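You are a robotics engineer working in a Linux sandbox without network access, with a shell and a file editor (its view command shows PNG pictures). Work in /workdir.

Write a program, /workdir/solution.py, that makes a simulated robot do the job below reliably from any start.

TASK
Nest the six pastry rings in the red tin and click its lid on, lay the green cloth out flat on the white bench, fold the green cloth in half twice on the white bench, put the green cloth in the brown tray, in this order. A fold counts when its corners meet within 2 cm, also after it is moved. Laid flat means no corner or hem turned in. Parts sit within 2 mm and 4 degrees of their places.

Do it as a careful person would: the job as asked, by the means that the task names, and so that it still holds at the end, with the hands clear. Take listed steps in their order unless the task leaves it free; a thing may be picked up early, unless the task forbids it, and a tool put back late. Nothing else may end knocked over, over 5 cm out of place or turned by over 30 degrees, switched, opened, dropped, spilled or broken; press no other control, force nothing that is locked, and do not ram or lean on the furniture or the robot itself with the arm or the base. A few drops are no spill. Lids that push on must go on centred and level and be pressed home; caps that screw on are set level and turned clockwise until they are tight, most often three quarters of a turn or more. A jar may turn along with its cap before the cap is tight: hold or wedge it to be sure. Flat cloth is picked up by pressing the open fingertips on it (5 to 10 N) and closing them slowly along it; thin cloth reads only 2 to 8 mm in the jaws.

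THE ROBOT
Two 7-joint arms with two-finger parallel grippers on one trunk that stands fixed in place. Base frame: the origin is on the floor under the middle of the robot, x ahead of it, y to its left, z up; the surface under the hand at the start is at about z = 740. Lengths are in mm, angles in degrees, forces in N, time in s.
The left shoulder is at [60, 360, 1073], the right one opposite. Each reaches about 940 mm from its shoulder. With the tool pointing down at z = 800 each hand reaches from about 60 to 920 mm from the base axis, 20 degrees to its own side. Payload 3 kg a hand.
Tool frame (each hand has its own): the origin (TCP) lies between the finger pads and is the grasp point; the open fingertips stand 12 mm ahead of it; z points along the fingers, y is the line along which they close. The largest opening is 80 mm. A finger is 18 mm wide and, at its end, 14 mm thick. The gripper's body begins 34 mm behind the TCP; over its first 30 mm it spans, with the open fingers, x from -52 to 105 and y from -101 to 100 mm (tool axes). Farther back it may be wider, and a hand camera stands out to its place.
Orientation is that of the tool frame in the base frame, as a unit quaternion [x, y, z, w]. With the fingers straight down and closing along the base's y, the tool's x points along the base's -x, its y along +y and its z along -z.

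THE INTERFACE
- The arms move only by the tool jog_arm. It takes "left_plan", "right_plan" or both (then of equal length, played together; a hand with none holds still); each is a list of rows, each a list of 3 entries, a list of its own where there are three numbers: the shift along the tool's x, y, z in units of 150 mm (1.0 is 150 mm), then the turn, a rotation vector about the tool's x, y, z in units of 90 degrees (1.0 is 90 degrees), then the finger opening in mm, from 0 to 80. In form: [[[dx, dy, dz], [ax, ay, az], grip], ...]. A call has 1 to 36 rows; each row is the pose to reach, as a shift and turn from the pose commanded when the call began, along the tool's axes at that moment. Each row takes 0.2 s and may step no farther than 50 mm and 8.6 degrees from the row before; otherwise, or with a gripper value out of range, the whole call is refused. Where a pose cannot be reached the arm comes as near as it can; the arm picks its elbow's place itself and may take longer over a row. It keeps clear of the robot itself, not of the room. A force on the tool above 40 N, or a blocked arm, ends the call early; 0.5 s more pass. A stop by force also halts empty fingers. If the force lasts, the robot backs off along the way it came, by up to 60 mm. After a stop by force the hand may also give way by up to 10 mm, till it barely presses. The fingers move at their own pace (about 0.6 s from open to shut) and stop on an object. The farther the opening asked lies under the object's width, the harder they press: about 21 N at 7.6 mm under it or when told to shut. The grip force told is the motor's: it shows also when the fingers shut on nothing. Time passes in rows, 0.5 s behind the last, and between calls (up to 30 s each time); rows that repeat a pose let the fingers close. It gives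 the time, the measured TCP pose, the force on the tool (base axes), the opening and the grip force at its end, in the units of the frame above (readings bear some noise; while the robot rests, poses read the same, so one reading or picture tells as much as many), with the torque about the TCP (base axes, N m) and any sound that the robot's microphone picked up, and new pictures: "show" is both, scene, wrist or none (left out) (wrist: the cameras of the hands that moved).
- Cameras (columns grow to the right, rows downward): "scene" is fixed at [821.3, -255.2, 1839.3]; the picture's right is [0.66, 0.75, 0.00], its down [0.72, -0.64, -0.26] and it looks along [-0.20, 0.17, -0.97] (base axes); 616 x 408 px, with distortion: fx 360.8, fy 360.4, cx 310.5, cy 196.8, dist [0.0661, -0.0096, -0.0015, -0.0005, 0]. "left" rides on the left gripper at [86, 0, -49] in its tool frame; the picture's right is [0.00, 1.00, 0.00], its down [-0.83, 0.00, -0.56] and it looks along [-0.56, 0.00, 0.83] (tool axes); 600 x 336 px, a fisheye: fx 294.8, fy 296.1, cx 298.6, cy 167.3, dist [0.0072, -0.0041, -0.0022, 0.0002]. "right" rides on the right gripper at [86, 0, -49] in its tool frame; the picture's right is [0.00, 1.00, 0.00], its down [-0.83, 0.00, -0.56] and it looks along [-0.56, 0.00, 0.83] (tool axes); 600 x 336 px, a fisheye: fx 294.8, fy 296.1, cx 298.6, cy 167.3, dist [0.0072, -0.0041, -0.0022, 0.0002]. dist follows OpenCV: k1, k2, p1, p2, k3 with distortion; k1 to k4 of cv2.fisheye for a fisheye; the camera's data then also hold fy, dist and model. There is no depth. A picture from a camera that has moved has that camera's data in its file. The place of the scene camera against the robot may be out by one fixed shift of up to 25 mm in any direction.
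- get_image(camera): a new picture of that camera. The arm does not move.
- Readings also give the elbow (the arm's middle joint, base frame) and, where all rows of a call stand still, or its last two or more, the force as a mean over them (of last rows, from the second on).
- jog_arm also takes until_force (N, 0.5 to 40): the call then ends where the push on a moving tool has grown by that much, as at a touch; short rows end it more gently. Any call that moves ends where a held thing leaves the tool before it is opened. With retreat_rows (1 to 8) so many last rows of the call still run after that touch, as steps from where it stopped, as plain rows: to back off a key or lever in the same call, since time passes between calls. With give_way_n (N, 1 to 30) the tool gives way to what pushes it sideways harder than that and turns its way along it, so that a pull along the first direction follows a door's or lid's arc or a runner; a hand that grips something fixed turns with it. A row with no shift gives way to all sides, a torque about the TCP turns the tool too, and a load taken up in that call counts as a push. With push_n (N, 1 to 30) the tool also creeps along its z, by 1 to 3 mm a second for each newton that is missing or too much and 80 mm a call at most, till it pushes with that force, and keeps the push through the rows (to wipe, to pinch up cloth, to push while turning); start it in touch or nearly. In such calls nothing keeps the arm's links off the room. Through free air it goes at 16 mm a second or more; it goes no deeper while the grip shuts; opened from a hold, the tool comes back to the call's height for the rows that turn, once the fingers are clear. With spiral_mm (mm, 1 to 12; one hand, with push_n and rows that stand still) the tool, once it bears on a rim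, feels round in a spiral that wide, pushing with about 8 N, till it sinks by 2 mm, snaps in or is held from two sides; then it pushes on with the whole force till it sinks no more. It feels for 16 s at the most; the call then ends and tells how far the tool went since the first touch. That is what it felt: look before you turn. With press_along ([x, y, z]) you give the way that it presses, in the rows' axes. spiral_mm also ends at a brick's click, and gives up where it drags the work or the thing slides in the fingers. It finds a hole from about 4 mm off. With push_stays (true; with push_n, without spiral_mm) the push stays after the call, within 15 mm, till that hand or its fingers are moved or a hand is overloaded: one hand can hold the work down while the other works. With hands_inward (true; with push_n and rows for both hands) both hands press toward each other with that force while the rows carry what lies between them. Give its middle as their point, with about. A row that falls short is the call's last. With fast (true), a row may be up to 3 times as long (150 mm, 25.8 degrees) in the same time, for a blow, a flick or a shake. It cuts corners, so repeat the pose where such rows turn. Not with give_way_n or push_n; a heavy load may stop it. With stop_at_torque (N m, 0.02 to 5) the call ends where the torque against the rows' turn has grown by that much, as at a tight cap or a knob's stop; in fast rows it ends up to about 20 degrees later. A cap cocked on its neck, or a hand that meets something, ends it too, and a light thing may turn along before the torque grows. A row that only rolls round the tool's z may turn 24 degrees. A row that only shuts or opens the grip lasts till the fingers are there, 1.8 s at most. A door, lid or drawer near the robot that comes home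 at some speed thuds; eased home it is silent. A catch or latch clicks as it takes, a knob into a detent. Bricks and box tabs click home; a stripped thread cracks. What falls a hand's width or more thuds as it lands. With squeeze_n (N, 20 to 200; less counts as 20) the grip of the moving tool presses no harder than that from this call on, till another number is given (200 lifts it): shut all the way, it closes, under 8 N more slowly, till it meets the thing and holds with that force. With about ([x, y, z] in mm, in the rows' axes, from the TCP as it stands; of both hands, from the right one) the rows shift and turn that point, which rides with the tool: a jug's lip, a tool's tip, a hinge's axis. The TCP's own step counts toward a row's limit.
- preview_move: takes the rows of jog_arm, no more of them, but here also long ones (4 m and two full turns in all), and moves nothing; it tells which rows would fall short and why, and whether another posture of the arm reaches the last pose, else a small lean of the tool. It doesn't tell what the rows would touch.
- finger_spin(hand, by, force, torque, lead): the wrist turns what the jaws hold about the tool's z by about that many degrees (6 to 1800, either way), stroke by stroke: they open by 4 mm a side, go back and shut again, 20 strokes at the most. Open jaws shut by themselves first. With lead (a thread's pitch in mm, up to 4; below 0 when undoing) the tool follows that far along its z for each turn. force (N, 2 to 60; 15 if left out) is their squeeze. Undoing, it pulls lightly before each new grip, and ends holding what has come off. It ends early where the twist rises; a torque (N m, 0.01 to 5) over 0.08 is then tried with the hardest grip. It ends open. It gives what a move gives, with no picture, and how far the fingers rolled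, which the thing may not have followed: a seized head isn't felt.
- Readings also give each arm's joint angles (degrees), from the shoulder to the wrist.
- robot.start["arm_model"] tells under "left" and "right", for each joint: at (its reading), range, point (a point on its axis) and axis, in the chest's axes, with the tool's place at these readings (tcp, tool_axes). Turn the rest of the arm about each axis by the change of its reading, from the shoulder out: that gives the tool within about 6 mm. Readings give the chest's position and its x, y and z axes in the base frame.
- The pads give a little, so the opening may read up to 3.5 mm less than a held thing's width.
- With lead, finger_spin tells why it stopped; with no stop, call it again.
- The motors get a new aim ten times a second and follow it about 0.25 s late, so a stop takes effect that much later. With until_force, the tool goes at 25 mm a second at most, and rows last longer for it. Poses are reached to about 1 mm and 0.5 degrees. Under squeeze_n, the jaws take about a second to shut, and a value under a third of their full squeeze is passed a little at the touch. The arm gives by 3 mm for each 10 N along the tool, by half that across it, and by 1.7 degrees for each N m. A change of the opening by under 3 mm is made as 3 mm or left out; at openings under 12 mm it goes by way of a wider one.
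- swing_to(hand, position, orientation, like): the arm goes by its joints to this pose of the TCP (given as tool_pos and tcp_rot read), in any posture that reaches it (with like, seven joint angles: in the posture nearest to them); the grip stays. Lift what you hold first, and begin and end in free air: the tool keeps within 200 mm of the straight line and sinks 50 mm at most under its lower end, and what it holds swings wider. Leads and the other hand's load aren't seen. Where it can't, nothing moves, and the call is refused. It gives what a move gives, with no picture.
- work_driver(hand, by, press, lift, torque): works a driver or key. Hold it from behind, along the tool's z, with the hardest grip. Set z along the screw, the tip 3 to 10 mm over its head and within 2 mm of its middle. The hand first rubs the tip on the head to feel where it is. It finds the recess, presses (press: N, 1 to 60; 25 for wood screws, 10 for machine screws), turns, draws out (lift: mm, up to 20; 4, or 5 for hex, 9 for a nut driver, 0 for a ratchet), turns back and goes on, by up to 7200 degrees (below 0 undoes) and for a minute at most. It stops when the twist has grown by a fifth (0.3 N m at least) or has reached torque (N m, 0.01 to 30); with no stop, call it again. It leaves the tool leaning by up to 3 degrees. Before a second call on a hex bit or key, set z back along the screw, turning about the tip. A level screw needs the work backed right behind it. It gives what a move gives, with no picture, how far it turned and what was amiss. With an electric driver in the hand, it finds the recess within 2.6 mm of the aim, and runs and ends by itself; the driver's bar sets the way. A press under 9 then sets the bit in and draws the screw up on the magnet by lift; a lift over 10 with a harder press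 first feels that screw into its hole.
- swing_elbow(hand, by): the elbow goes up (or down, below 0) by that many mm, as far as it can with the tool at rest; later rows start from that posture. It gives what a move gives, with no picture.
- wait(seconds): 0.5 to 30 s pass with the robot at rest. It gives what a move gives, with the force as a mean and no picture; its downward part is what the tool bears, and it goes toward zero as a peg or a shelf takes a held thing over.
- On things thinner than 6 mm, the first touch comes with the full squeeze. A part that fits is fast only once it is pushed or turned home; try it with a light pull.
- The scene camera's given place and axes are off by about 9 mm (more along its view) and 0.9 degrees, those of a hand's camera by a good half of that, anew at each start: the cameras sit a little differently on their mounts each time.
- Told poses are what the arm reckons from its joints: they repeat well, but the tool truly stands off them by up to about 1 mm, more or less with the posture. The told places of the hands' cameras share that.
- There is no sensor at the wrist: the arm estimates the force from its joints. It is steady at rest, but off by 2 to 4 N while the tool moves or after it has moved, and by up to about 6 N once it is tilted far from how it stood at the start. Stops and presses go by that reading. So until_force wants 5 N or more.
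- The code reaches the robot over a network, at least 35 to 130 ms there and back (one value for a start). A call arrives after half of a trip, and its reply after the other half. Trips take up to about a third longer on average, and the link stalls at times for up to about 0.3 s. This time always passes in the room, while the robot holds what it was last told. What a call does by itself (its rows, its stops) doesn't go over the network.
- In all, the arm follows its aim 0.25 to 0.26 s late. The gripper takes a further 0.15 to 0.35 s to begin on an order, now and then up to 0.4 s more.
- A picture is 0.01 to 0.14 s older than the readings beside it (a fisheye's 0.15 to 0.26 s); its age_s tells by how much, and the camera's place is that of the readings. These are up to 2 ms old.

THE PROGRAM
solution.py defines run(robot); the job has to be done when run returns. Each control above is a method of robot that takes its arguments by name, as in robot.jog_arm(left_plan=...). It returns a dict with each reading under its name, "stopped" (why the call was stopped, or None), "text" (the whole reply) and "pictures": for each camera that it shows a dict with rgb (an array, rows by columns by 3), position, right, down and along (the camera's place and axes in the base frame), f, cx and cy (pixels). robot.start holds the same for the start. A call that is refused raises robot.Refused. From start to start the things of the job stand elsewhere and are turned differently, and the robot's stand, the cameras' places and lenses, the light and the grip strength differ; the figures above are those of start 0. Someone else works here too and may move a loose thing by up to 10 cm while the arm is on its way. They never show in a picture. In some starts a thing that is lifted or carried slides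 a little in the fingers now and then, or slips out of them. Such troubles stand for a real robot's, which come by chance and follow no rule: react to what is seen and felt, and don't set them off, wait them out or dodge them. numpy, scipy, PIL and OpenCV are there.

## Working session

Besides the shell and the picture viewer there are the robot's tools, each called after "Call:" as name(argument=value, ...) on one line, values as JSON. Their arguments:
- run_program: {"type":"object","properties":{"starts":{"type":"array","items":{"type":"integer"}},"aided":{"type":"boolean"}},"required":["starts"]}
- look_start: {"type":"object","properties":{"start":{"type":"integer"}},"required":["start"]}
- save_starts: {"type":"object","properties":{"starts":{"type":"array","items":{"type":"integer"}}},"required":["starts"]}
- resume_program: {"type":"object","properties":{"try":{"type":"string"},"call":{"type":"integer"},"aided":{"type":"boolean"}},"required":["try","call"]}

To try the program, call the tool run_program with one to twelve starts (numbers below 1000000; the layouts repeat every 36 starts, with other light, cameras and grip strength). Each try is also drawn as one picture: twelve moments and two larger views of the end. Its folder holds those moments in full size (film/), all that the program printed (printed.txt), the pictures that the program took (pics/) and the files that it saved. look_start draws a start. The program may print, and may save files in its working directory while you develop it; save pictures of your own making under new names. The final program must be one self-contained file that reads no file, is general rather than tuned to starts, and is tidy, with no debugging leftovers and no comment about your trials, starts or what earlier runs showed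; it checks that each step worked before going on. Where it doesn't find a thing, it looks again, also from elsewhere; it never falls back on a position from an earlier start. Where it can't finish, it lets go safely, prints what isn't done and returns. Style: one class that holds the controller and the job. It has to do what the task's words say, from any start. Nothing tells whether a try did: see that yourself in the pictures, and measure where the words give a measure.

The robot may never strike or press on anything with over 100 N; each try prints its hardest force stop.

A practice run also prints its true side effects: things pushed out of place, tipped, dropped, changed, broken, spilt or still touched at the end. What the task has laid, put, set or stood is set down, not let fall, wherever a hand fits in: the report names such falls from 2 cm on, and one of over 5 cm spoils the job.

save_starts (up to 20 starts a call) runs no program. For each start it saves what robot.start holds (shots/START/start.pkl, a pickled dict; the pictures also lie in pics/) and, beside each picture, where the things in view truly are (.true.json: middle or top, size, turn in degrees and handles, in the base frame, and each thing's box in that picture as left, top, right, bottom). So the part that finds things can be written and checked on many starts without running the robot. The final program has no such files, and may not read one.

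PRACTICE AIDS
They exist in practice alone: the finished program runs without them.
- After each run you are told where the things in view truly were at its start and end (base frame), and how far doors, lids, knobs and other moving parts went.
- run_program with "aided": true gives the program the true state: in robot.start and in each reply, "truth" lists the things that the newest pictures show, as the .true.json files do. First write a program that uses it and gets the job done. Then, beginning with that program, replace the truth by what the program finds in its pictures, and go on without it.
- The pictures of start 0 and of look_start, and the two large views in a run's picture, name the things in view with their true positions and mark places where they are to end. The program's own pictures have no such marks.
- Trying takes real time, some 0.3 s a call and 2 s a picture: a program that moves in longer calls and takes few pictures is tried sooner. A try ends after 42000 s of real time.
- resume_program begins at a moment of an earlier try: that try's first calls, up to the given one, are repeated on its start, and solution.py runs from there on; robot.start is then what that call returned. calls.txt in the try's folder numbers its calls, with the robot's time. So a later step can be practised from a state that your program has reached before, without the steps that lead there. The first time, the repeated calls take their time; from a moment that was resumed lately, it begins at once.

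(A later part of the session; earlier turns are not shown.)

```bash
cd /workdir; cat src/30_control.py src/80_job.py src/90_run.py
```

```text
class Job:
    """The robot's controller and the job."""

    def __init__(self, robot):
        self.robot = robot
        self.state = robot.start
        chest = np.array(self.state["chest position"])
        self.shoulder = {h: chest + self.state["arm_model"][h]["point"][0] for h in HANDS}
        self.grip = {hand: 80.0 for hand in HANDS}
        self.mount = {hand: np.zeros(7) for hand in HANDS}
        self.tint = {}
        self.places = {}
        self.nested = []
        self.pile = np.zeros((0, 2))
        self.load = {hand: None for hand in HANDS}
        self.hold = np.zeros(3)
        self.off_centre = {hand: 0.0 for hand in HANDS}
        self.tin_bias = 0.0
        self.snapped = False
        self.near_edge = self.left_edge = None
        self.work = self.cloth = self.tray = self.tray_home = self.tin_home = None

    # ------------------------------------------------------------ arms

    def pose(self, hand):
        """The hand's pose, with its yaw unwound as far as the wrist is."""
        position = np.array(self.state[hand + "_tool_pos"], float)
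        axes = Rotation.from_quat(self.state[hand + "_tcp_rot"]).as_matrix()
        yaw, tilt, roll = Rotation.from_matrix(axes @ DOWN).as_euler("ZYX", degrees=True)
        wound = self.bearing(hand, position) + SIDE[hand] * self.state[hand + "_joint angles"][6]
        return np.r_[position, wound + wrap(yaw - wound), tilt, roll]

    def gap(self, hand):
        return self.state[hand + "_finger_gap"]

    def bearing(self, hand, xy):
        return heading(xy[:2] - self.shoulder[hand][:2])

    def slack(self, hand, pose):
        """How far a pose lies within the arm's reach and the wrist's range; below 0, outside."""
        axis = tool_axes(pose)[:, 2]
        wrist = pose[:3] - 207 * axis - self.shoulder[hand]
        depth = wrist @ axis
        span = np.hypot(np.linalg.norm(wrist - depth * axis) - 88, depth)
        twist = SIDE[hand] * (pose[3] - self.bearing(hand, pose))
        return min(712 - span, span - 245, 2 * (twist + 192), 2 * (110 - twist))

    def path_slack(self, hand, poses):
        return min(self.slack(hand, a + (b - a) * t) for a, b in zip(poses, poses[1:])
                   for t in np.linspace(0, 1, 9)[1:])

    def lean(self, hand, pose, least=0):
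        """This pose, leaning no more than the arm's reach calls for."""
        pivot = across(direction(self.bearing(hand, pose)))
        poses = [turned(pose, pivot, -angle) for angle in (least, 0, 8, 16, 24, 32, 40, 50, 60, -10, -20)]
        return max((pose for pose in poses if pose is poses[1] or underside(pose) > BENCH_Z + 14),
                   key=lambda pose: min(self.slack(hand, pose), 18))

    def move(self, paths, speed=220.0, dwell=0, **options):
        """Takes hands through lists of poses together; tells whether they got there."""
        poses = {hand: [self.pose(hand)] for hand in paths}
        for goals in zip(*paths.values()):
            steps = [goal - poses[hand][-1] for hand, goal in zip(paths, goals)]
            count = int(np.ceil(max(max(np.linalg.norm(step[:3]) / min(0.2 * speed, 48),
                                        (np.linalg.norm(step[3:5]) + abs(step[5])) / 8, 1e-3)
                                    for step in steps)))
            for hand, step in zip(paths, steps):
                start = poses[hand][-1]
                poses[hand] += [start + step * (i + 1) / count for i in range(count)]
        poses = {hand: rows[1:] + rows[-1:] * dwell for hand, rows in poses.items()}
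        for first in range(0, max(len(next(iter(poses.values()))) - 1, 1), 35):
            chunk = {hand: rows[first:first + 36] for hand, rows in poses.items()}
            self.jog({hand: self.rows(hand, rows) for hand, rows in chunk.items()}, **options)
            if self.state["stopped"] or any(np.linalg.norm(self.pose(hand)[:3] - rows[-1][:3]) > 16
                                            for hand, rows in chunk.items()):
                return False
        return True

    def rows(self, hand, poses):
        here = self.pose(hand)
        axes = tool_axes(here)
        return [[((pose[:3] - here[:3]) @ axes / 150).tolist(),
                 (Rotation.from_matrix(axes.T @ tool_axes(pose)).as_rotvec(degrees=True) / 90).tolist(),
                 self.grip[hand]] for pose in poses]

    def jog(self, plans, **options):
        try:
            self.state = self.robot.jog_arm(**{h + "_plan": rows for h, rows in plans.items()}, **options)
        except self.robot.Refused as refusal:
            raise Failed(f"a move was refused: {refusal}") from refusal
        self.snapped |= any(line.startswith("heard") and ("snap" in line or "click" in line)
                            for line in self.state["text"].splitlines())

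    def go(self, hand, *poses, **options):
        return self.move({hand: poses}, **options)

    def settle(self, hand, pose):
        """Goes to a pose close by, as exactly as the arm can."""
        for _ in range(3):
            self.go(hand, pose, speed=120, dwell=1)
            if np.linalg.norm(self.pose(hand)[:2] - pose[:2]) < 0.4:
                break

    def fingers(self, hands, *openings, **options):
        """Takes the fingers through these openings while the hands stand still."""
        openings = [float(np.clip(opening, 0, 80)) for opening in openings]
        self.jog({hand: [[[0, 0, 0], [0, 0, 0], opening] for opening in openings] for hand in hands},
                 **options)
        self.grip.update({hand: openings[-1] for hand in hands})

    def route(self, hand, start, goal, z):
        """Poses that lead from start to goal at the height z or above, within reach."""
        ends = [raised(start, max(start[2], z)), raised(goal, max(goal[2], z))]
        routes = [ends]
        bearings = [self.bearing(hand, end) for end in ends]
        for radius in (560, 460, 660):
            easy = [np.r_[self.shoulder[hand][:2] + radius * direction(bearing), end[2:]]
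                    for bearing, end in zip(bearings, ends)]
            routes.append([ends[0], *easy, ends[1]])
        return max(routes, key=lambda poses: min(self.path_slack(hand, poses), 0)) + [goal]

    def travel(self, hand, goal, z=SAFE_Z, **options):
        poses = self.route(hand, self.pose(hand), goal, z)
        moving = [b for a, b in zip([self.pose(hand)] + poses, poses) if np.abs(b - a).max() > 1]
        return self.go(hand, *(moving or [goal]), **options)

    def retreat(self, hand):
        """Takes a hand to its resting place, round the other one; tells whether it got there."""
        rest, here = pose_at([400, SIDE[hand] * 470], 1060), self.pose(hand)
        if np.linalg.norm(here - rest) > 10:
            apart = SIDE[hand] * (here[1] - self.pose(OTHER[hand])[1])
            if apart < 200:
                clear = raised(here, max(here[2], SAFE_Z))
                self.go(hand, *(self.lean(hand, shifted(clear, [0, SIDE[hand] * by])) for by in (0, 260 - apart)))
            if not self.travel(hand, rest):
                return False
            self.straighten(hand)
        return True

    def park(self, hand):
        """Takes a hand out of the other's way."""
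        if not self.retreat(hand) and self.grip[OTHER[hand]] > 5:
            self.retreat(OTHER[hand])
            self.retreat(hand)

    def straighten(self, hand):
        """Brings the elbow back on top if it has wandered off."""
        joints = self.state[hand + "_joint angles"]
        if abs(joints[2]) > 45 or abs(joints[4]) > 60:
            pose = self.pose(hand)
            bearing = self.bearing(hand, pose)
            like = [-SIDE[hand] * bearing, 0, 0, 135, 0, 45, SIDE[hand] * (pose[3] - bearing)]
            try:
                self.state = self.robot.swing_to(
                    hand=hand, position=pose[:3].tolist(),
                    orientation=self.state[hand + "_tcp_rot"], like=[float(q) for q in like])
            except self.robot.Refused:
                pass

    # ------------------------------------------------------------ cameras

    def shoot(self, hand):
        picture = self.robot.get_image(camera=hand)["pictures"][hand]
        if hand not in self.tint:
            self.tint[hand] = bench_tint(picture["rgb"])
        return make_shot(picture, hand, self.pose(hand), self.gap(hand), self.tint[hand], self.mount[hand])

    def look_from(self, hand, pose, z=SAFE_Z):
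        self.travel(hand, pose, z, dwell=3)
        return self.shoot(hand)

    def view_pose(self, hand, xy, height, yaw=0.0):
        """A pose within reach from which the camera, about this high, has xy in mid view."""
        for tilt in (30, 20, 10, 0, -10):
            pose = pose_at(xy, BENCH_Z, yaw, tilt)
            axes = tool_axes(pose)
            ray = axes @ unit([-0.5, 0.0, 0.866])
            pose[:3] += ray * height / ray[2] - axes @ CAMERA
            if self.slack(hand, pose) > 15:
                return pose
        middle = self.shoulder[hand][:2] + 520 * direction(self.bearing(hand, pose))
        if np.linalg.norm(middle - xy) < 30:
            return pose_at(middle, 1000, 0, 20)
        return self.view_pose(hand, xy + 30 * unit(middle - xy), height, yaw)

    # ------------------------------------------------------------ the job

    def let_go(self):
        """Sets down whatever the hands hold."""
        for hand in HANDS:
            self.put_aside(hand)
        if self.work is not None:
            self.put_down()

    def do(self):
        """Does the job, puts the tray and the tin back, and prints what is not done."""
        steps = (("nesting the rings and closing the tin", self.fill_tin),
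                 ("making room for the cloth", self.make_room),
                 ("folding the cloth and putting it in the tray", self.cloth_to_tray),
                 ("putting the tray back", lambda: self.slide_tray(*self.tray_home)),
                 ("putting the tin back", lambda: self.slide_tin(self.tin_home)))
        for name, step in steps:
            try:
                step()
            except Failed as failure:
                print(f"Not done: {name}, because {failure}.")
                with suppress(Failed):
                    self.let_go()
                if self.tray_home is None:
                    print("Not done: folding the cloth and putting it in the tray.")
                    break
        for hand in HANDS:
            with suppress(Failed):
                self.park(hand)


def run(robot):
    Job(robot).do()
```

```bash
cd /workdir; cat src/40_rings.py
```

```text
    # ------------------------------------------------------------ finding the tin and its rings

    def survey(self, names):
        """Looks over the bench until these things are found; returns the pictures."""
        views = [((420, 280), 380, 0), ((700, 280), 380, 0), ((560, 130), 330, -85),
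                 ((560, 420), 330, -85), ((800, 100), 260, 0), ((800, 430), 260, 0),
                 ((330, 100), 260, 0), ((330, 430), 260, 0), ((560, -150), 330, -30)]
        self.park(RIGHT)
        shots, found = [], {name: [] for name in ROUND}
        for xy, height, yaw in views:
            shots.append(self.look_from(LEFT, self.view_pose(LEFT, np.array(xy), height, yaw)))
            for name in {*names, "lid"}:
                found[name] += [fit for fit in detect_round(shots[-1], name)
                                if fit.match > (0.5 if name == "tin" else 0.62)]
            best = {name: best_supported(found[name]) for name in ROUND}
            if best["lid"] is not None:         # the lid's wall looks like the tin's band
                best["tin"] = best_supported(
                    [fit for fit in found["tin"] if np.linalg.norm(fit.foot - best["lid"].foot) > 45])
            if all(best[name] is not None for name in names) and len(shots) >= 2:
                break
        for name in names:
            if best[name] is None:
                raise Failed(f"the {label(name)} is not found")
            self.places[name] = best[name].foot
        return shots

    def calibrate(self, shots):
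        """Finds how the hand cameras sit on their mounts, from views of the rings all round."""
        rings = np.array([self.places[name][:2] for name in RINGS])
        middle = (rings.mean(axis=0) + [560, 280]) / 2
        shots.append(self.look_from(LEFT, self.view_pose(LEFT, middle, 270, self.bearing(LEFT, middle) + 80)))
        near = min(rings[1:], key=lambda xy: np.linalg.norm(xy - [560, 280]))
        for twist in (85, -5, -95, -185):
            shots.append(self.look_from(LEFT, pose_at(near, 824, self.bearing(LEFT, near) + twist), z=824))
        shots.append(self.look_from(LEFT, self.view_pose(LEFT, middle, 270, self.bearing(LEFT, middle) - 175)))
        self.park(LEFT)
        near = min(rings, key=lambda xy: np.linalg.norm(xy - [480, -50]))
        for twist, xy, height in ((0, (middle + near) / 2, 330), (0, near, 150), (90, near, 150),
                                  (-80, near, 190)):
            shots.append(self.look_from(RIGHT, self.view_pose(RIGHT, xy, height, self.bearing(RIGHT, xy) + twist)))
        self.park(RIGHT)
        mounts, self.places = adjust_mounts(shots, self.places, self.mount)
        self.mount.update(mounts)
        green = sum(map_of(shot, colour_mask(shot, "cloth") * (1 - colour_mask(shot, "teal")) * shot.visible,
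                           BENCH_Z + 25) for shot in shots[:2])
        green = cv2.morphologyEx((green > 0.5).astype(np.uint8), cv2.MORPH_OPEN, disc(9))
        self.pile = to_bench(np.argwhere(green[::6, ::6])[:, ::-1] * 6)
        self.near_edge = bench_edge(shots[:2], rings.mean(axis=0), direction(180))[0]
        self.left_edge = bench_edge(shots[:2], rings.mean(axis=0), direction(90))[1]

    def locate(self, shot, name):
        """Updates a thing's place from a close picture; gives how far off it was, or None."""
        known = self.places[name]
        fit = fit_round(shot, name, known)
        if fit.match < 0.6 or np.linalg.norm(fit.foot - known) > 6:
            rival = {"tin": "lid", "lid": "tin"}.get(name)
            fits = [fit for fit in [fit] + detect_round(shot, name)
                    if fit.match >= 0.6 and np.linalg.norm(fit.foot - known) < 130
                    and (rival is None or np.linalg.norm(fit.foot - self.places[rival]) > 40)]
            if not fits:
                return None
            fit = max(fits, key=lambda fit: fit.match * fit.count)
        self.places[name] = fit.foot - (self.tin_bias * sight(shot, fit.foot) if name == "tin" else 0)
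        return float(np.linalg.norm(self.places[name] - known))

    def look_at_tin(self):
        """Two close pictures of the tin from different sides; updates its place."""
        for _ in range(4):
            hand = self.tin_hand()
            self.park(OTHER[hand])
            tin, here = self.places["tin"], self.pose(hand)
            views = [view for tilt in TILTS for twist in range(-180, 91, 15) for view in close_views(
                pose_at(tin, tin[2] + 36, self.bearing(hand, tin) + SIDE[hand] * twist, tilt))
                if self.slack(hand, view) > 5]
            sides = [heading(tin - view[:3] - tool_axes(view) @ CAMERA) for view in views]

            def effort(pair):
                a, b = (views[i] for i in pair)
                return (abs(a[3] - here[3]) / 2 + abs(a[3] - b[3]) + 4 * (a[4] + b[4])
                        + 5 * max(0, 88 - abs(wrap(sides[pair[0]] - sides[pair[1]]))))

            shots = []
            for index in min(np.ndindex(len(views), len(views)), key=effort):
                near = np.linalg.norm(self.pose(hand)[:2] - tin[:2]) < 130
                shots.append(self.look_from(hand, views[index], z=0 if near else 840))
                off = self.locate(shots[-1], "tin")
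                if off is None:
                    self.find_again("tin")
                if off is None or off > 15:
                    break
            else:
                fits = [fit_round(shot, "tin", self.places["tin"]).foot for shot in shots]
                self.places["tin"], bias = cross_bearings(shots, fits)
                self.tin_bias = float(np.clip((self.tin_bias + bias) / 2 if self.tin_bias else bias, -2, 2))
                return shots
        raise Failed("the tin is not where it was seen")

    def notice_moves(self, shot, skip):
        """Notes the other loose things that a picture shows elsewhere; tells whether any is."""
        moved = False
        for name in set(self.places) - {skip, "tin", *self.nested}:
            fits = [fit for fit in detect_round(shot, name) if fit.match > 0.8 and fit.count > 40]
            if fits and 12 < np.linalg.norm(fits[0].foot - self.places[name]) < 130:
                self.places[name], moved = fits[0].foot, True
        return moved

    # ------------------------------------------------------------ planning grasps

    def obstacles(self, skip):
        """Rows of x, y, radius and top of what stands on the bench."""
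        rows = []
        for name, foot in self.places.items():
            if name not in skip and name not in self.nested:
                rows.append([*foot[:2], ROUND[name][1], BENCH_Z + (34 if name == "tin" else 31)])
                if name == "lid":
                    rows.append([*foot[:2], KNOB / 2, BENCH_Z + KNOB_TOP])
        return np.reshape(rows, (-1, 4))

    def clearance(self, pose, opening, skip):
        """The least distance of the hand's parts from the things round about."""
        fingers = [[x, side * (opening / 2 + y), z] for x in (-9, 9) for side in (-1, 1)
                   for y, z in ((0, TIP), (14, TIP), (20, -4), (30, -18))]
        body = [[x, y, -34] for x in (-52, -20, 20, 60, 105) for y in range(-100, 101, 25)]
        points = pose[:3] + np.array(fingers + body) @ tool_axes(pose).T
        things = np.vstack([self.obstacles(skip),
                            np.c_[self.pile, np.tile([-8, BENCH_Z + 40], (len(self.pile), 1))]])
        level = np.linalg.norm(points[:, None, :2] - things[:, :2], axis=2) - things[:, 2]
        return float(np.maximum(level, 2 * (points[:, None, 2] - things[:, 3])).min(initial=100))

    def best_grasp(self, hand, name, foot, tilt):
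        """The cost and pose of the best grasp, with this tilt, of a thing whose foot is there."""
        options = [(np.inf, None)]
        skip = (name, "tin") if foot[2] > BENCH_Z else (name,)
        for twist in range(-180, 91, 15):
            yaw = self.bearing(hand, foot) + SIDE[hand] * twist
            pose = pose_at(foot, foot[2] + hold_height(name) + (tilt / 10 if name in RINGS else 0), yaw, tilt)
            slack = min(self.slack(hand, pose), self.slack(hand, shifted(pose, 60 * UP)),
                        self.slack(hand, self.close_view(hand, pose)))
            room = self.clearance(pose, width(name) + 12, skip) if slack > 0 else 0
            if room > 2:
                cost = abs(twist) / 30 + tilt / 3 + max(0, 16 - room) + max(0, 25 - slack) / 3
                options.append((cost, pose))
        return min(options, key=lambda option: option[0])

    def close_view(self, hand, grasp):
        """The close view of a grasp's place that is easier to reach."""
        return min(close_views(grasp),
                   key=lambda pose: abs(np.linalg.norm(pose[:2] - self.shoulder[hand][:2]) - 550))

    def seat(self, name):
        return self.places["tin"] + UP * (LID_SEAT if name == "lid" else TIN_FLOOR)

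    def plan_transfer(self, name):
        """The hand and grasp for a thing, and where it goes: onto the tin or, failing that, nearer."""
        for target, hands in ((self.seat(name), [self.tin_hand()]), (self.free_spot(name), HANDS)):
            plans = []
            for hand in hands:
                for tilt in TILTS:
                    pick, place = (self.best_grasp(hand, name, foot, tilt) for foot in (self.places[name], target))
                    plans.append(SimpleNamespace(cost=pick[0] + place[0], hand=hand, pick=pick[1],
                                                 place=place[1], final=target[2] > BENCH_Z))
            plan = min(plans, key=lambda plan: plan.cost)
            if np.isfinite(plan.cost):
                return plan
        raise Failed(f"no hand can grasp the {label(name)}")

    def tin_hand(self):
        """The left hand if it can work at the tin, else the right."""
        able = any(self.best_grasp(LEFT, "lid", self.seat("lid"), tilt)[1] is not None for tilt in TILTS)
        return LEFT if able else RIGHT

    def free_spot(self, name):
        """A place in easy reach of both hands that is as far from the things as can be."""
        things = np.vstack([self.obstacles((name,))[:, :2], self.pile])
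        middle = np.mean([foot[:2] for foot in self.places.values()], axis=0)
        spots = [middle + [dx, dy] for dx in range(-100, 101, 20) for dy in range(-160, 121, 20)]

        def merit(xy):
            reaches = [np.linalg.norm(xy - self.shoulder[hand][:2]) for hand in HANDS]
            return (min(np.linalg.norm(things - xy, axis=1).min(), 120) - abs(reaches[0] - 540) / 5
                    - max(0, reaches[1] - 760) / 3)

        return np.r_[max(spots, key=merit), BENCH_Z]

    # ------------------------------------------------------------ moving the rings and the lid

    def pick_up(self, name):
        """Takes a ring or the lid; gives the plan for it."""
        for _ in range(5):
            plan = self.plan_transfer(name)
            hand, pick = plan.hand, plan.pick
            self.park(OTHER[hand])
            self.grip[hand] = min(width(name) + 12, 80.0)
            shot = self.look_from(hand, self.close_view(hand, pick), z=840)
            off = self.locate(shot, name)
            if off is None:
                self.find_again(name)
            elif not self.notice_moves(shot, name) and off < 8:
                break
        else:
            raise Failed(f"the {label(name)} is not where it was seen")
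        pick[:2] = self.places[name][:2]
        self.go(hand, shifted(pick, 45 * UP), shifted(pick, 22 * UP), speed=150)
        self.grasp(hand, name, pick, self.places[name])
        return plan

    def grasp(self, hand, name, pose, foot):
        """Goes down to a pose and grips the thing whose foot is there."""
        if self.go(hand, shifted(pose, -self.off_centre[hand] * tool_axes(pose)[:, 1]), until_force=8):
            self.fingers([hand], 0)
        if self.grip[hand] or abs(self.gap(hand) - width(name) + 0.5) > 3.5:
            self.release(hand)
            raise Failed(f"the grasp of the {label(name)} missed")
        pose = self.pose(hand)
        self.load[hand] = name
        self.hold = (foot - pose[:3]) @ tool_axes(pose)
        self.hold[1] = self.off_centre[hand]

    def carry(self, hand, goal):
        """Carries the held thing to a pose, no higher than the things on the way call for."""
        name, start = self.load[hand], self.pose(hand)
        route = self.route(hand, start, goal, goal[2])
        track = np.array([a[:2] + (b[:2] - a[:2]) * t for a, b in zip(route, route[1:])
                          for t in np.linspace(0, 1, 25)])
        things = np.vstack([self.obstacles((name,)),
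                            np.c_[self.pile, np.tile([0, BENCH_Z + 70], (len(self.pile), 1))]])
        distance = np.linalg.norm(track[:, None] - things[:, :2], axis=2).min(axis=0) - things[:, 2]
        top = things[distance < ROUND[name][1] + 15, 3].max(initial=BENCH_Z + 34)
        z = top + 9 + hold_height(name)
        if start[2] < z - 3:
            self.go(hand, raised(start, z), speed=120, dwell=1)
        if not self.state["stopped"]:
            self.travel(hand, goal, z, speed=170, dwell=3)
        if abs(self.gap(hand) - width(name) + 0.5) > 4 or self.state["stopped"]:
            raise Failed(f"the {label(name)} slipped")

    def held(self, shot, name):
        """The fit of the thing in the fingers: as it was taken, unless it is clearly seen to have slid."""
        axes = tool_axes(shot.pose)
        foot = shot.pose[:3] + axes @ self.hold
        fit = fit_round(shot, name, foot, reaches=(8, 4, 2))
        slid = max((fit_round(shot, name, foot - UP * sunk, np.eye(3), hinges=[axes[:, 1]], reaches=(14, 6, 2))
                    for sunk in (0, 6)), key=lambda fit: fit.match)
        if fit.match < np.clip(slid.match - 0.12, 0.55, 0.75) or np.linalg.norm(fit.foot - foot) > 3:
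            return slid
        aside = (fit.foot - foot) @ axes[:, 1]
        self.off_centre[shot.hand] = self.hold[1] + 0.7 * aside
        fit.foot += (foot + aside * axes[:, 1] - fit.foot) / 2
        return fit

    def aim(self, hand, place):
        """Brings the held thing over the tin; gives the pose at which it would sit in its seat."""
        name = self.load[hand]
        for _ in range(5):
            place[:2] = self.places["tin"][:2]
            self.carry(hand, self.close_view(hand, place))
            shot = self.shoot(hand)
            fit = self.held(shot, name)
            if fit.match < 0.55 or fit.axis[2] < np.cos(np.radians(4.5)):
                raise Failed(f"the {label(name)} has shifted in the fingers")
            hide_round(shot, name, fit.foot, fit.axis)
            off = self.locate(shot, "tin")
            if off is None:
                raise Failed("the tin is not where it was seen")
            if off < 4:
                return np.r_[self.seat(name) + shot.pose[:3] - fit.foot, shot.pose[3:]]
        raise Failed(f"the {label(name)} could not be brought over the tin")

    def release(self, hand):
        self.fingers([hand], max(self.gap(hand) + (0 if self.grip[hand] else 11), 11))
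        self.load[hand] = None
        self.go(hand, shifted(self.pose(hand), 40 * UP), speed=150)

    def set_down(self, hand, pose):
        """Sets the held thing on the bench."""
        name = self.load[hand]
        self.carry(hand, shifted(pose, 45 * UP))
        self.go(hand, shifted(pose, -6 * UP), until_force=6)
        self.places[name] = np.r_[pose[:2], BENCH_Z]
        self.release(hand)

    def lower_into_seat(self, hand, seated):
        """Lowers the held thing from clear above the rings; tells whether it went all the way."""
        lid = self.load[hand] == "lid"
        above = shifted(seated, (30 if lid else 36) * UP)
        self.go(hand, raised(above, max(above[2], self.pose(hand)[2] - 5)), speed=150)
        self.settle(hand, above)
        if self.go(hand, shifted(seated, (14 if lid else 5) * UP), until_force=6):
            self.settle(hand, shifted(seated, (14 if lid else 5) * UP))
            self.go(hand, shifted(seated, -4 * UP), until_force=6)
        return self.pose(hand)[2] < seated[2] + (7 if lid else 3.5)

    def bring_to_tin(self, name):
        """Picks a thing up and lowers it into its seat; gives the hand, which still holds it."""
        plan = self.pick_up(name)
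        if not plan.final:
            self.set_down(plan.hand, plan.place)
            plan = self.pick_up(name)
        if not (plan.final and self.lower_into_seat(plan.hand, self.aim(plan.hand, plan.place))):
            raise Failed(f"the {label(name)} did not go into its seat")
        return plan.hand

    def offset_in_tin(self, name):
        """How far a ring stands from the middle of the tin, or None if it is not seen there."""
        shots, offsets = self.look_at_tin(), []
        for shot in shots:
            tin = fit_round(shot, "tin", self.places["tin"]).foot + TIN_FLOOR * UP
            fit = max((fit_round(shot, name, tin, reaches=reaches)
                       for reaches in ((3, 2), (8, 3, 2), (30, 8, 3, 2))), key=lambda fit: fit.match)
            if fit.match >= 0.45:
                offsets.append(fit.foot - tin)
        if len(offsets) < 2:
            return np.zeros(3) if offsets else None
        offset, bias = cross_bearings(shots, offsets, self.places["tin"])
        return offset if abs(bias) < 4 else None

    def centre_ring(self, name):
        """Shifts the outermost ring to the middle of the tin if need be; tells whether it is seen in the tin."""
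        for _ in range(4):
            offset = self.offset_in_tin(name)
            if offset is None or np.linalg.norm(offset) < 0.9:
                break
            hand, foot = self.tin_hand(), self.seat(name) + offset
            grasp = min((self.best_grasp(hand, name, foot, tilt) for tilt in TILTS), key=lambda option: option[0])[1]
            self.grip[hand] = min(width(name) + 12, 80.0)
            self.travel(hand, shifted(grasp, 22 * UP), z=0)
            self.grasp(hand, name, shifted(grasp, UP), foot)
            pose = self.pose(hand)
            grasp = shifted(pose, (self.seat(name) - pose[:3] - tool_axes(pose) @ self.hold) * [1, 1, 0])
            self.settle(hand, shifted(grasp, 2.5 * UP))
            self.go(hand, shifted(grasp, -3 * UP), until_force=6)
            self.release(hand)
        return offset is not None

    def nest_ring(self, name):
        if name not in self.nested:
            self.release(self.bring_to_tin(name))
            self.nested.append(name)
        if not self.centre_ring(name):
            self.nested.remove(name)
            raise Failed(f"the {label(name)} is not seen in the tin")

    def close_tin(self, name):
        self.snapped = False
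        hand = self.bring_to_tin(name)
        for force in (20, 27, 30, 30):
            if not self.snapped:
                self.fingers([hand], *[0] * 8, push_n=force, press_along=(-UP @ tool_axes(self.pose(hand))).tolist())
        if not self.snapped:
            raise Failed("the lid did not click")
        self.release(hand)
        self.nested.append(name)

    # ------------------------------------------------------------ mishaps with the rings and the lid

    def put_aside(self, hand):
        """Frees a hand: what it holds is set down on a free spot."""
        name = self.load[hand]
        if name is not None and name not in self.nested and self.gap(hand) > width(name) - 5:
            pose = self.pose(hand)
            spot = self.free_spot(name)
            yaw = pose[3] + self.bearing(hand, spot) - self.bearing(hand, pose)
            try:
                self.set_down(hand, pose_at(spot, BENCH_Z + hold_height(name), yaw, *pose[4:]))
            except Failed:
                pass
        if self.load[hand] is not None:
            if name not in self.nested:
                self.places[name] = np.r_[self.pose(hand)[:2], BENCH_Z]
            self.release(hand)

    def find_again(self, name):
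        """Finds a thing that was dropped or moved; stands it up if it has fallen on its side."""
        hand = self.tin_hand()
        self.park(OTHER[hand])
        for height, yaw in ((260, 0), (200, -80), (360, 60)):
            xy = self.places[name][:2]
            shot = self.look_from(hand, self.view_pose(hand, xy, height, self.bearing(hand, xy) + SIDE[hand] * yaw))
            self.notice_moves(shot, name)
            fits = [fit for fit in detect_round(shot, name) if fit.match > 0.65 and (
                name != "tin" or "lid" in self.nested or np.linalg.norm(fit.foot - self.places["lid"]) > 45)]
            lying = detect_lying(shot, name) if name in RINGS else None
            if lying is not None and not (fits and fits[0].match > lying.match):
                return self.stand_up(hand, name, lying)
            if fits:
                self.places[name] = fits[0].foot
                return None
        return self.survey([name])

    def stand_up(self, hand, name, fit):
        """Takes a ring that lies on its side and tips it onto its end."""
        radius, middle = ROUND[name][1], fit.foot + 15 * fit.axis
        yaw = self.bearing(hand, middle) + wrap(heading(fit.axis) - self.bearing(hand, middle), 180)
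        self.grip[hand] = min(width(name) + 12, 80.0)
        shot = self.look_from(hand, pose_at(middle, middle[2] + 75, yaw))
        fit = detect_lying(shot, name)
        if fit is None:
            raise Failed(f"the {label(name)} has rolled away")
        middle = fit.foot + 15 * fit.axis
        self.places[name] = np.r_[middle[:2], BENCH_Z]
        pick = max((pose_at(middle + along * fit.axis, max(middle[2], BENCH_Z + 16),
                            yaw + wrap(heading(fit.axis) - yaw, 180), -12) for along in (0, 6, -6, 12, -12, 17, -17)),
                   key=lambda pose: min(self.clearance(pose, self.grip[hand], (name,)), 2))
        self.go(hand, shifted(pick, 60 * UP), shifted(pick, (radius + 16) * UP), speed=150)
        self.grasp(hand, name, pick, middle)
        spot = self.free_spot(name)
        place = pose_at(spot, BENCH_Z + 18 + radius / 2, self.bearing(hand, spot), 47)
        self.carry(hand, shifted(place, 50 * UP))
        self.go(hand, shifted(place, -8 * UP), until_force=6)
        self.places[name] = spot
        self.release(hand)

    def take_stock(self, name):
        """After a mishap with a thing: sees to the rings in the tin, and finds the thing."""
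        if name in RINGS and name not in self.nested and self.offset_in_tin(name) is not None:
            self.nested.append(name)
        if name not in self.nested:
            if self.nested:
                self.centre_ring(self.nested[-1])
            self.find_again(name)

    def fill_tin(self):
        self.calibrate(self.survey(list(ROUND)))
        self.look_at_tin()
        for name in (*RINGS, "lid"):
            for attempt in range(6):
                try:
                    if attempt:
                        self.take_stock(name)
                    (self.close_tin if name == "lid" else self.nest_ring)(name)
                    break
                except Failed:
                    for hand in HANDS:
                        self.put_aside(hand)
                    if attempt == 5:
                        raise
```

```bash
cd /workdir; cat dev/dev.py; cat tl.sh; grep -n "  !" runs/112_start116/log.txt | cut -c1-330 | head -30
```

```text
import pickle, time, traceback
np.set_printoptions(precision=1, suppress=True, linewidth=220)
def log(*a):
    with open('log.txt','a') as f: print(*a,file=f)
def tname(n): return n.replace(' pastry ring','').replace('red tin lid','lid').replace('red tin','tin').replace('green cloth','cloth')
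class Dev(Job):
    n=0
    def __init__(s,robot):
        super().__init__(robot); s.T={}; s.see(robot.start); s.t0=time.time()
    def see(s,r):
        for t in r.get('truth') or []: s.T[tname(t['name'])]=t
    def log(s,*a): log(f"[{s.state['clock']:.0f}s p{s.n}]",*a)
    def jog(s,plans,**o):
        super().jog(plans,**o)
        for l in s.state['text'].split('\n'):
            if not l.startswith(('left_','right_','chest','clock','left joints allow','right joints allow','stops so far')) and 'as much as was asked' not in l: s.log('  !',l[:200])
    def shoot(s,hand):
        real=s.robot.get_image; box={}
        class P:
            def get_image(_,camera):
                box['r']=real(camera=camera); return box['r']
        rob=s.robot; s.robot=P()
        try: shot=super().shoot(hand)
        finally: s.robot=rob
        s.n+=1; s.see(box['r']); shot.n=s.n
        pickle.dump((box['r']['pictures'][hand],box['r'].get('truth'),dict(hand=hand,pose=shot.pose,gap=s.gap(hand),tint=s.tint[hand],mount=s.mount[hand])),open(f'p{s.n:03d}_{hand}.pkl','wb'))
        return shot
    def scene(s):
        r=s.robot.get_image(camera='scene'); s.n+=1; s.see(r)
        pickle.dump((r['pictures']['scene'],r.get('truth'),{}),open(f'p{s.n:03d}_scene.pkl','wb'))
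def traced(name,show=lambda s,a,r:''):
    f=getattr(Job,name)
    def g(s,*a,**k):
        try: r=f(s,*a,**k)
        except Failed as e:
            s.log(name,'FAILED',e); raise
        s.log(name,*[x for x in a if isinstance(x,str)],show(s,a,r)); return r
    setattr(Dev,name,g)
def guarded(s,f):
    try: f()
    except Failed as e: s.log('FAILED',e); print('FAILED',e)
    except Exception: s.log(traceback.format_exc()); print(traceback.format_exc().strip().split("\n")[-1][:150])
    s.log('END real',int(time.time()-s.t0))
#!/bin/bash
# tl.sh RUN_startS t0 t1 [width]
awk -v a=$2 -v b=$3 '{ if (match($0,/^\[[0-9]+s/)) t=substr($0,2,RLENGTH-2)+0; if (t>=a && t<=b) print }' runs/$1/log.txt | grep -v " touch " | cut -c1-${4:-170}
7:[256s p42]   ! heard: snap
44:[421s p52]   ! stopped in row 7 (left hand): the force on the tool passed its limit at 197 N (the readings are from after the stop); the commanded pose is now the measured one
45:[422s p52]   ! stopped in row 3 (left hand): the force on the tool passed its limit at 167 N (the readings are from after the stop); the commanded pose is now the measured one
61:[474s p54]   ! stopped in row 7 (right hand): the force on the tool passed its limit at 40 N (the readings are from after the stop); the commanded pose is now the measured one
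70:[518s p55]   ! stopped in row 7 (right hand): the force on the tool passed its limit at 245 N (the readings are from after the stop); the commanded pose is now the measured one
71:[521s p55]   ! stopped in row 3 (left hand): the force on the tool passed its limit at 102 N (the readings are from after the stop); the commanded pose is now the measured one
74:[522s p55]   ! stopped in row 3 (right hand): the force on the tool passed its limit at 76 N (the readings are from after the stop); the commanded pose is now the measured one
102:[642s p60]   ! stopped in row 8 (right hand): the force on the tool passed its limit at 228 N (the readings are from after the stop); the commanded pose is now the measured one
103:[643s p60]   ! stopped in row 1 (right hand): the force on the tool passed its limit at 74 N (the readings are from after the stop); the commanded pose is now the measured one
111:[666s p61]   ! stopped in row 9 (right hand): the held thing left the tool; the commanded pose is now the measured one
131:[751s p64]   ! stopped in row 7 (left hand): the force on the tool passed its limit at 677 N (the readings are from after the stop); the commanded pose is now the measured one
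132:[752s p64]   ! stopped in row 4 (left hand): the force on the tool passed its limit at 101 N (the readings are from after the stop); the commanded pose is now the measured one
160:[858s p68]   ! stopped in row 7 (right hand): the force on the tool passed its limit at 445 N (the readings are from after the stop); the commanded pose is now the measured one
161:[859s p68]   ! stopped in row 1 (left hand): the force on the tool passed its limit at 229 N (the readings are from after the stop); the commanded pose is now the measured one
164:[860s p68]   ! stopped in row 2 (right hand): the force on the tool passed its limit at 88 N (the readings are from after the stop); the commanded pose is now the measured one
193:[982s p73]   ! stopped in row 7 (left hand): the force on the tool passed its limit at 218 N (the readings are from after the stop); the commanded pose is now the measured one
194:[982s p73]   ! stopped in row 1 (left hand): the force on the tool passed its limit at 40 N (the readings are from after the stop); the commanded pose is now the measured one
197:[983s p73]   ! stopped in row 1 (left hand): the force on the tool passed its limit at 101 N (the readings are from after the stop); the commanded pose is now the measured one
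226:[1097s p78]   ! stopped in row 8 (left hand): the force on the tool passed its limit at 211 N (the readings are from after the stop); the commanded pose is now the measured one
227:[1098s p78]   ! stopped in row 2 (left hand): the force on the tool passed its limit at 184 N (the readings are from after the stop); the commanded pose is now the measured one
230:[1099s p78]   ! stopped in row 2 (right hand): the force on the tool passed its limit at 110 N (the readings are from after the stop); the commanded pose is now the measured one
257:[1210s p83]   ! stopped in row 9 (right hand): the held thing left the tool; the commanded pose is now the measured one
267:[1247s p84]   ! stopped in row 7 (left hand): the force on the tool passed its limit at 156 N (the readings are from after the stop); the commanded pose is now the measured one
268:[1248s p84]   ! stopped in row 4 (left hand): the force on the tool passed its limit at 98 N (the readings are from after the stop); the commanded pose is now the measured one
288:[1308s p87]   ! stopped in row 8 (left hand): the held thing left the tool; the commanded pose is now the measured one
297:[1356s p88]   ! stopped in row 7 (left hand): the force on the tool passed its limit at 557 N (the readings are from after the stop); the commanded pose is now the measured one
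298:[1358s p88]   ! stopped in row 4 (left hand): the force on the tool passed its limit at 58 N (the readings are from after the stop); the commanded pose is now the measured one
333:[1515s p93]   ! stopped in row 7 (left hand): the force on the tool passed its limit at 188 N (the readings are from after the stop); the commanded pose is now the measured one
334:[1516s p93]   ! stopped in row 2 (left hand): the force on the tool passed its limit at 139 N (the readings are from after the stop); the commanded pose is now the measured one
337:[1517s p93]   ! stopped in row 1 (left hand): the force on the tool passed its limit at 48 N (the readings are from after the stop); the commanded pose is now the measured one
```

```bash
cd /workdir; for d in runs/112_start*; do echo $d; grep "  !" $d/log.txt | grep -v -i "until\|touch\|grown" | cut -c1-260 | head -8; done
```

```text
runs/112_start110
[184s p32]   ! stopped in row 3 (left hand): the held thing left the tool; the commanded pose is now the measured one
[302s p51]   ! heard: snap
[484s p63]   ! stopped in row 10 (right hand): the force on the tool passed its limit at 70 N (the readings are from after the stop); the commanded pose is now the measured one
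[1018s p115]   ! left hand out of reach, approached as far as the arm can: row 2 (row 2: the arm would meet the other arm; short by 21.0 mm and 0.0 degrees)
[1019s p115]   ! left hand out of reach, approached as far as the arm can: row 1 (row 1: the arm would meet the other arm; short by 20.0 mm and 0.0 degrees)
[1645s p168]   ! left hand out of reach, approached as far as the arm can: row 4 (row 4: the arm would meet the other arm; short by 30.0 mm and 2.0 degrees)
runs/112_start116
[256s p42]   ! heard: snap
[421s p52]   ! stopped in row 7 (left hand): the force on the tool passed its limit at 197 N (the readings are from after the stop); the commanded pose is now the measured one
[422s p52]   ! stopped in row 3 (left hand): the force on the tool passed its limit at 167 N (the readings are from after the stop); the commanded pose is now the measured one
[474s p54]   ! stopped in row 7 (right hand): the force on the tool passed its limit at 40 N (the readings are from after the stop); the commanded pose is now the measured one
[518s p55]   ! stopped in row 7 (right hand): the force on the tool passed its limit at 245 N (the readings are from after the stop); the commanded pose is now the measured one
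[521s p55]   ! stopped in row 3 (left hand): the force on the tool passed its limit at 102 N (the readings are from after the stop); the commanded pose is now the measured one
[522s p55]   ! stopped in row 3 (right hand): the force on the tool passed its limit at 76 N (the readings are from after the stop); the commanded pose is now the measured one
[642s p60]   ! stopped in row 8 (right hand): the force on the tool passed its limit at 228 N (the readings are from after the stop); the commanded pose is now the measured one
runs/112_start122
[79s p15]   ! stopped in row 15 (left hand): the held thing left the tool; the commanded pose is now the measured one
runs/112_start125
[43s p10]   ! right hand out of reach, approached as far as the arm can: row 3 (row 3: the arm would meet the other arm; short by 5.0 mm and 6.0 degrees)
[250s p41]   ! stopped in row 3 (left hand): the held thing left the tool; the commanded pose is now the measured one
[281s p46]   ! heard: snap
[782s p102]   ! stopped in row 3 (left hand): the held thing left the tool; the commanded pose is now the measured one
[1877s p183]   ! stopped in row 3 (right hand): the force on the tool passed its limit at 40 N (the readings are from after the stop); the commanded pose is now the measured one
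runs/112_start130
[256s p42]   ! heard: snap
[955s p76]   ! stopped in row 4 (left hand): the force on the tool passed its limit at 63 N (the readings are from after the stop); the commanded pose is now the measured one
[999s p77]   ! stopped in row 4 (right hand): the held thing left the tool; the commanded pose is now the measured one
runs/112_start133
[306s p50]   ! heard: snap
[723s p81]   ! right hand out of reach, approached as far as the arm can: row 2 (row 2: joint 1, 2 at its end (1 is at the shoulder); short by 14.0 mm and 0.0 degrees)
[733s p81]   ! right hand out of reach, approached as far as the arm can: row 12 (row 12: joint 1 at its end (1 is at the shoulder); short by 11.0 mm and 7.0 degrees)
[734s p82]   ! right hand out of reach, approached as far as the arm can: row 1 (row 1: joint 1 at its end (1 is at the shoulder); short by 8.0 mm and 6.0 degrees)
[735s p83]   ! right hand out of reach, approached as far as the arm can: row 1 (row 1: joint 1 at its end (1 is at the shoulder); short by 5.0 mm and 4.0 degrees)
[736s p84]   ! right hand out of reach, approached as far as the arm can: row 1 (row 1: joint 1 at its end (1 is at the shoulder); short by 9.0 mm and 7.0 degrees)
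[739s p85]   ! the right forearm leant on something, up to 37 N
[739s p85]   ! hardest press of base, trunk or arm so far: 32 N
runs/112_start134
[271s p42]   ! heard: snap
runs/112_start136
[76s p15]   ! stopped in row 4 (left hand): the held thing left the tool; the commanded pose is now the measured one
[310s p48]   ! heard: snap
[1506s p149]   ! stopped in row 4 (left hand): the held thing left the tool; the commanded pose is now the measured one
runs/112_start138
[292s p45]   ! heard: snap
[653s p75]   ! left hand out of reach, approached as far as the arm can: row 10 (row 10: the arm would meet the other arm; short by 8.0 mm and 1.0 degrees)
[688s p83]   ! left hand out of reach, approached as far as the arm can: row 2 (row 2: the arm would meet the other arm; short by 36.0 mm and 0.0 degrees)
[689s p83]   ! left hand out of reach, approached as far as the arm can: row 1 (row 1: the arm would meet the other arm; short by 35.0 mm and 0.0 degrees)
[1295s p135]   ! left hand out of reach, approached as far as the arm can: row 1 (row 1: the arm would meet the other arm; short by 5.0 mm and 0.0 degrees)
[1296s p135]   ! left hand out of reach, approached as far as the arm can: row 1 (row 1: the arm would meet the other arm; short by 24.0 mm and 0.0 degrees)
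runs/112_start139
[268s p42]   ! heard: snap
[1204s p109]   ! stopped in row 1 (left hand): the force on the tool passed its limit at 40 N (the readings are from after the stop); the commanded pose is now the measured one
runs/112_start141
[101s p19]   ! stopped in row 7 (left hand): the held thing left the tool; the commanded pose is now the measured one
[158s p29]   ! stopped in row 7 (left hand): the held thing left the tool; the commanded pose is now the measured one
[378s p62]   ! heard: snap
runs/112_start143
[248s p40]   ! heard: snap
[592s p67]   ! left hand out of reach, approached as far as the arm can: row 10 (row 10: the arm would meet the other arm; short by 12.0 mm and 1.0 degrees)
[594s p67]   ! left hand out of reach, approached as far as the arm can: row 4 (row 4: the arm would meet the other arm; short by 26.0 mm and 0.0 degrees)
[920s p92]   ! left hand out of reach, approached as far as the arm can: row 10 (row 10: the arm would meet the other arm; short by 8.0 mm and 1.0 degrees)
[962s p100]   ! left hand out of reach, approached as far as the arm can: row 1 (row 1: the arm would meet the other arm; short by 11.0 mm and 0.0 degrees)
[963s p100]   ! left hand out of reach, approached as far as the arm can: row 1 (row 1: the arm would meet the other arm; short by 25.0 mm and 0.0 degrees)
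[1144s p122]   ! stopped in row 4 (right hand): the held thing left the tool; the commanded pose is now the measured one
[1432s p136]   ! stopped in row 4 (left hand): the held thing left the tool; the commanded pose is now the measured one
```

```bash
cd /workdir; sed -n 30,62p runs/112_start116/log.txt | cut -c1-220; ls runs/112_start116 | head -8; ls runs/112_start116/film | head -20; grep -n "" runs/112_start116/calls.txt | awk -F'[ :]+' '{print}' | grep -E " 4(1[5-9]|2[0-3])\.[0-9]" | cut -c1-300 | head
```

```text
[351s p50] trail left 602 gap 3.2
[354s p51] cloth_outline area 74 (467,52 a65 b12) (524,45 a159 b0) (663,65 a88 b4) (648,483 a92 b1) (495,483 a94 b2)
      mid [568.1 268.8] ax 89 L [439.8 417.8] B [198.8 153. ] rough 8 blunt 8
      own [[563,437,741],[596,444,890],[664,66,741],[525,41,758]] nn 153 all 430 open 0.36 top 934
[363s p51] touch right z 755.3 Fz 2
[367s p51] pinch right [639.4  89.5 754.9 136.3  -0.1  -0.3] Fz 7 gap 2.6
[374s p51] stretch 406 gaps 3.2 2.6 F [-1.2 -0.7  0.4] [-0.6 -0.6  0.6]
[390s p51] trail right 602 gap 2.6
[394s p52] cloth_outline area 59 (532,-403 a99 b2) (620,-405 a93 b2) (661,-10 a124 b2) (557,133 a61 b5)
      mid [ 571.8 -137.8] ax 85 L [525.5 531.2] B [151.3 147.8] rough 71 blunt 86
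      own [[568,127,741],[593,-43,741],[569,-404,934],[633,-248,741]] nn 256 all 565 open 0.3 top 934
[402s p52] touch left z 753.8 Fz 2
[412s p52] pinch left [558.1  98.6 754.8 -91.   -0.2   0.4] Fz 7 gap 4.9
[419s p52] stretch 565 gaps 2.6 2.6 F [-1.8 -2.6  0.7] [ 0.   1.6 -0.8]
[421s p52]   ! stopped in row 7 (left hand): the force on the tool passed its limit at 197 N (the readings are from after the stop); the commanded pose is now the measured one
[422s p52]   ! stopped in row 3 (left hand): the force on the tool passed its limit at 167 N (the readings are from after the stop); the commanded pose is now the measured one
[422s p52] lay FAILED the hands were held up
[422s p52] lay_by_diagonal FAILED the hands were held up
[428s p52] put_down 
[435s p53] cloth_outline area 50 (591,-325 a40 b9) (673,202 a119 b2) (621,276 a62 b11)
      mid [613.6 -24.1] ax -90 L [601.8 601.8] B [123.3 123.3] rough 49 blunt 67
      own [[614,278,741],[595,76,741],[586,-330,747],[670,-68,741]] nn 275 all 609 open 0.3 top 765
[435s p53] choose_edge none
[447s p53] touch left z 754.4 Fz 2
[451s p53] pinch left [ 609.2  243.9  754.1 -113.    -0.     0.7] Fz 7 gap 3.2
[451s p53] take_anywhere 
[460s p53] trail left 602 gap 2.9
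[464s p54] cloth_outline area 59 (549,-49 a47 b8) (647,78 a101 b3) (615,483 a92 b2) (512,483 a96 b2)
      mid [579.8 217.1] ax 89 L [531.6 531.8] B [145.1 163.7] rough 74 blunt 87
      own [[564,470,925],[557,320,742],[547,-56,741],[592,74,744]] nn 237 all 558 open 0.28 top 942
[472s p54] touch right z 753.0 Fz 1
[474s p54]   ! stopped in row 7 (right hand): the force on the tool passed its limit at 40 N (the readings are from after the stop); the commanded pose is now the measured one
[474s p54] pinch right [557.5 -15.8 752.6  76.8   0.    0. ] Fz 1 gap 20.0
calls.txt
film
film.png
log.txt
m048.jpg
m049.jpg
m050.jpg
m051.jpg
00_0s.png
01_52s.png
02_107s.png
03_194s.png
04_305s.png
05_468s.png
06_683s.png
07_845s.png
08_1048s.png
09_1361s.png
10_1679s.png
11_1972s.png
251:251 419.1 s jog_arm
252:252 421.1 s jog_arm
253:253 422.2 s jog_arm
```

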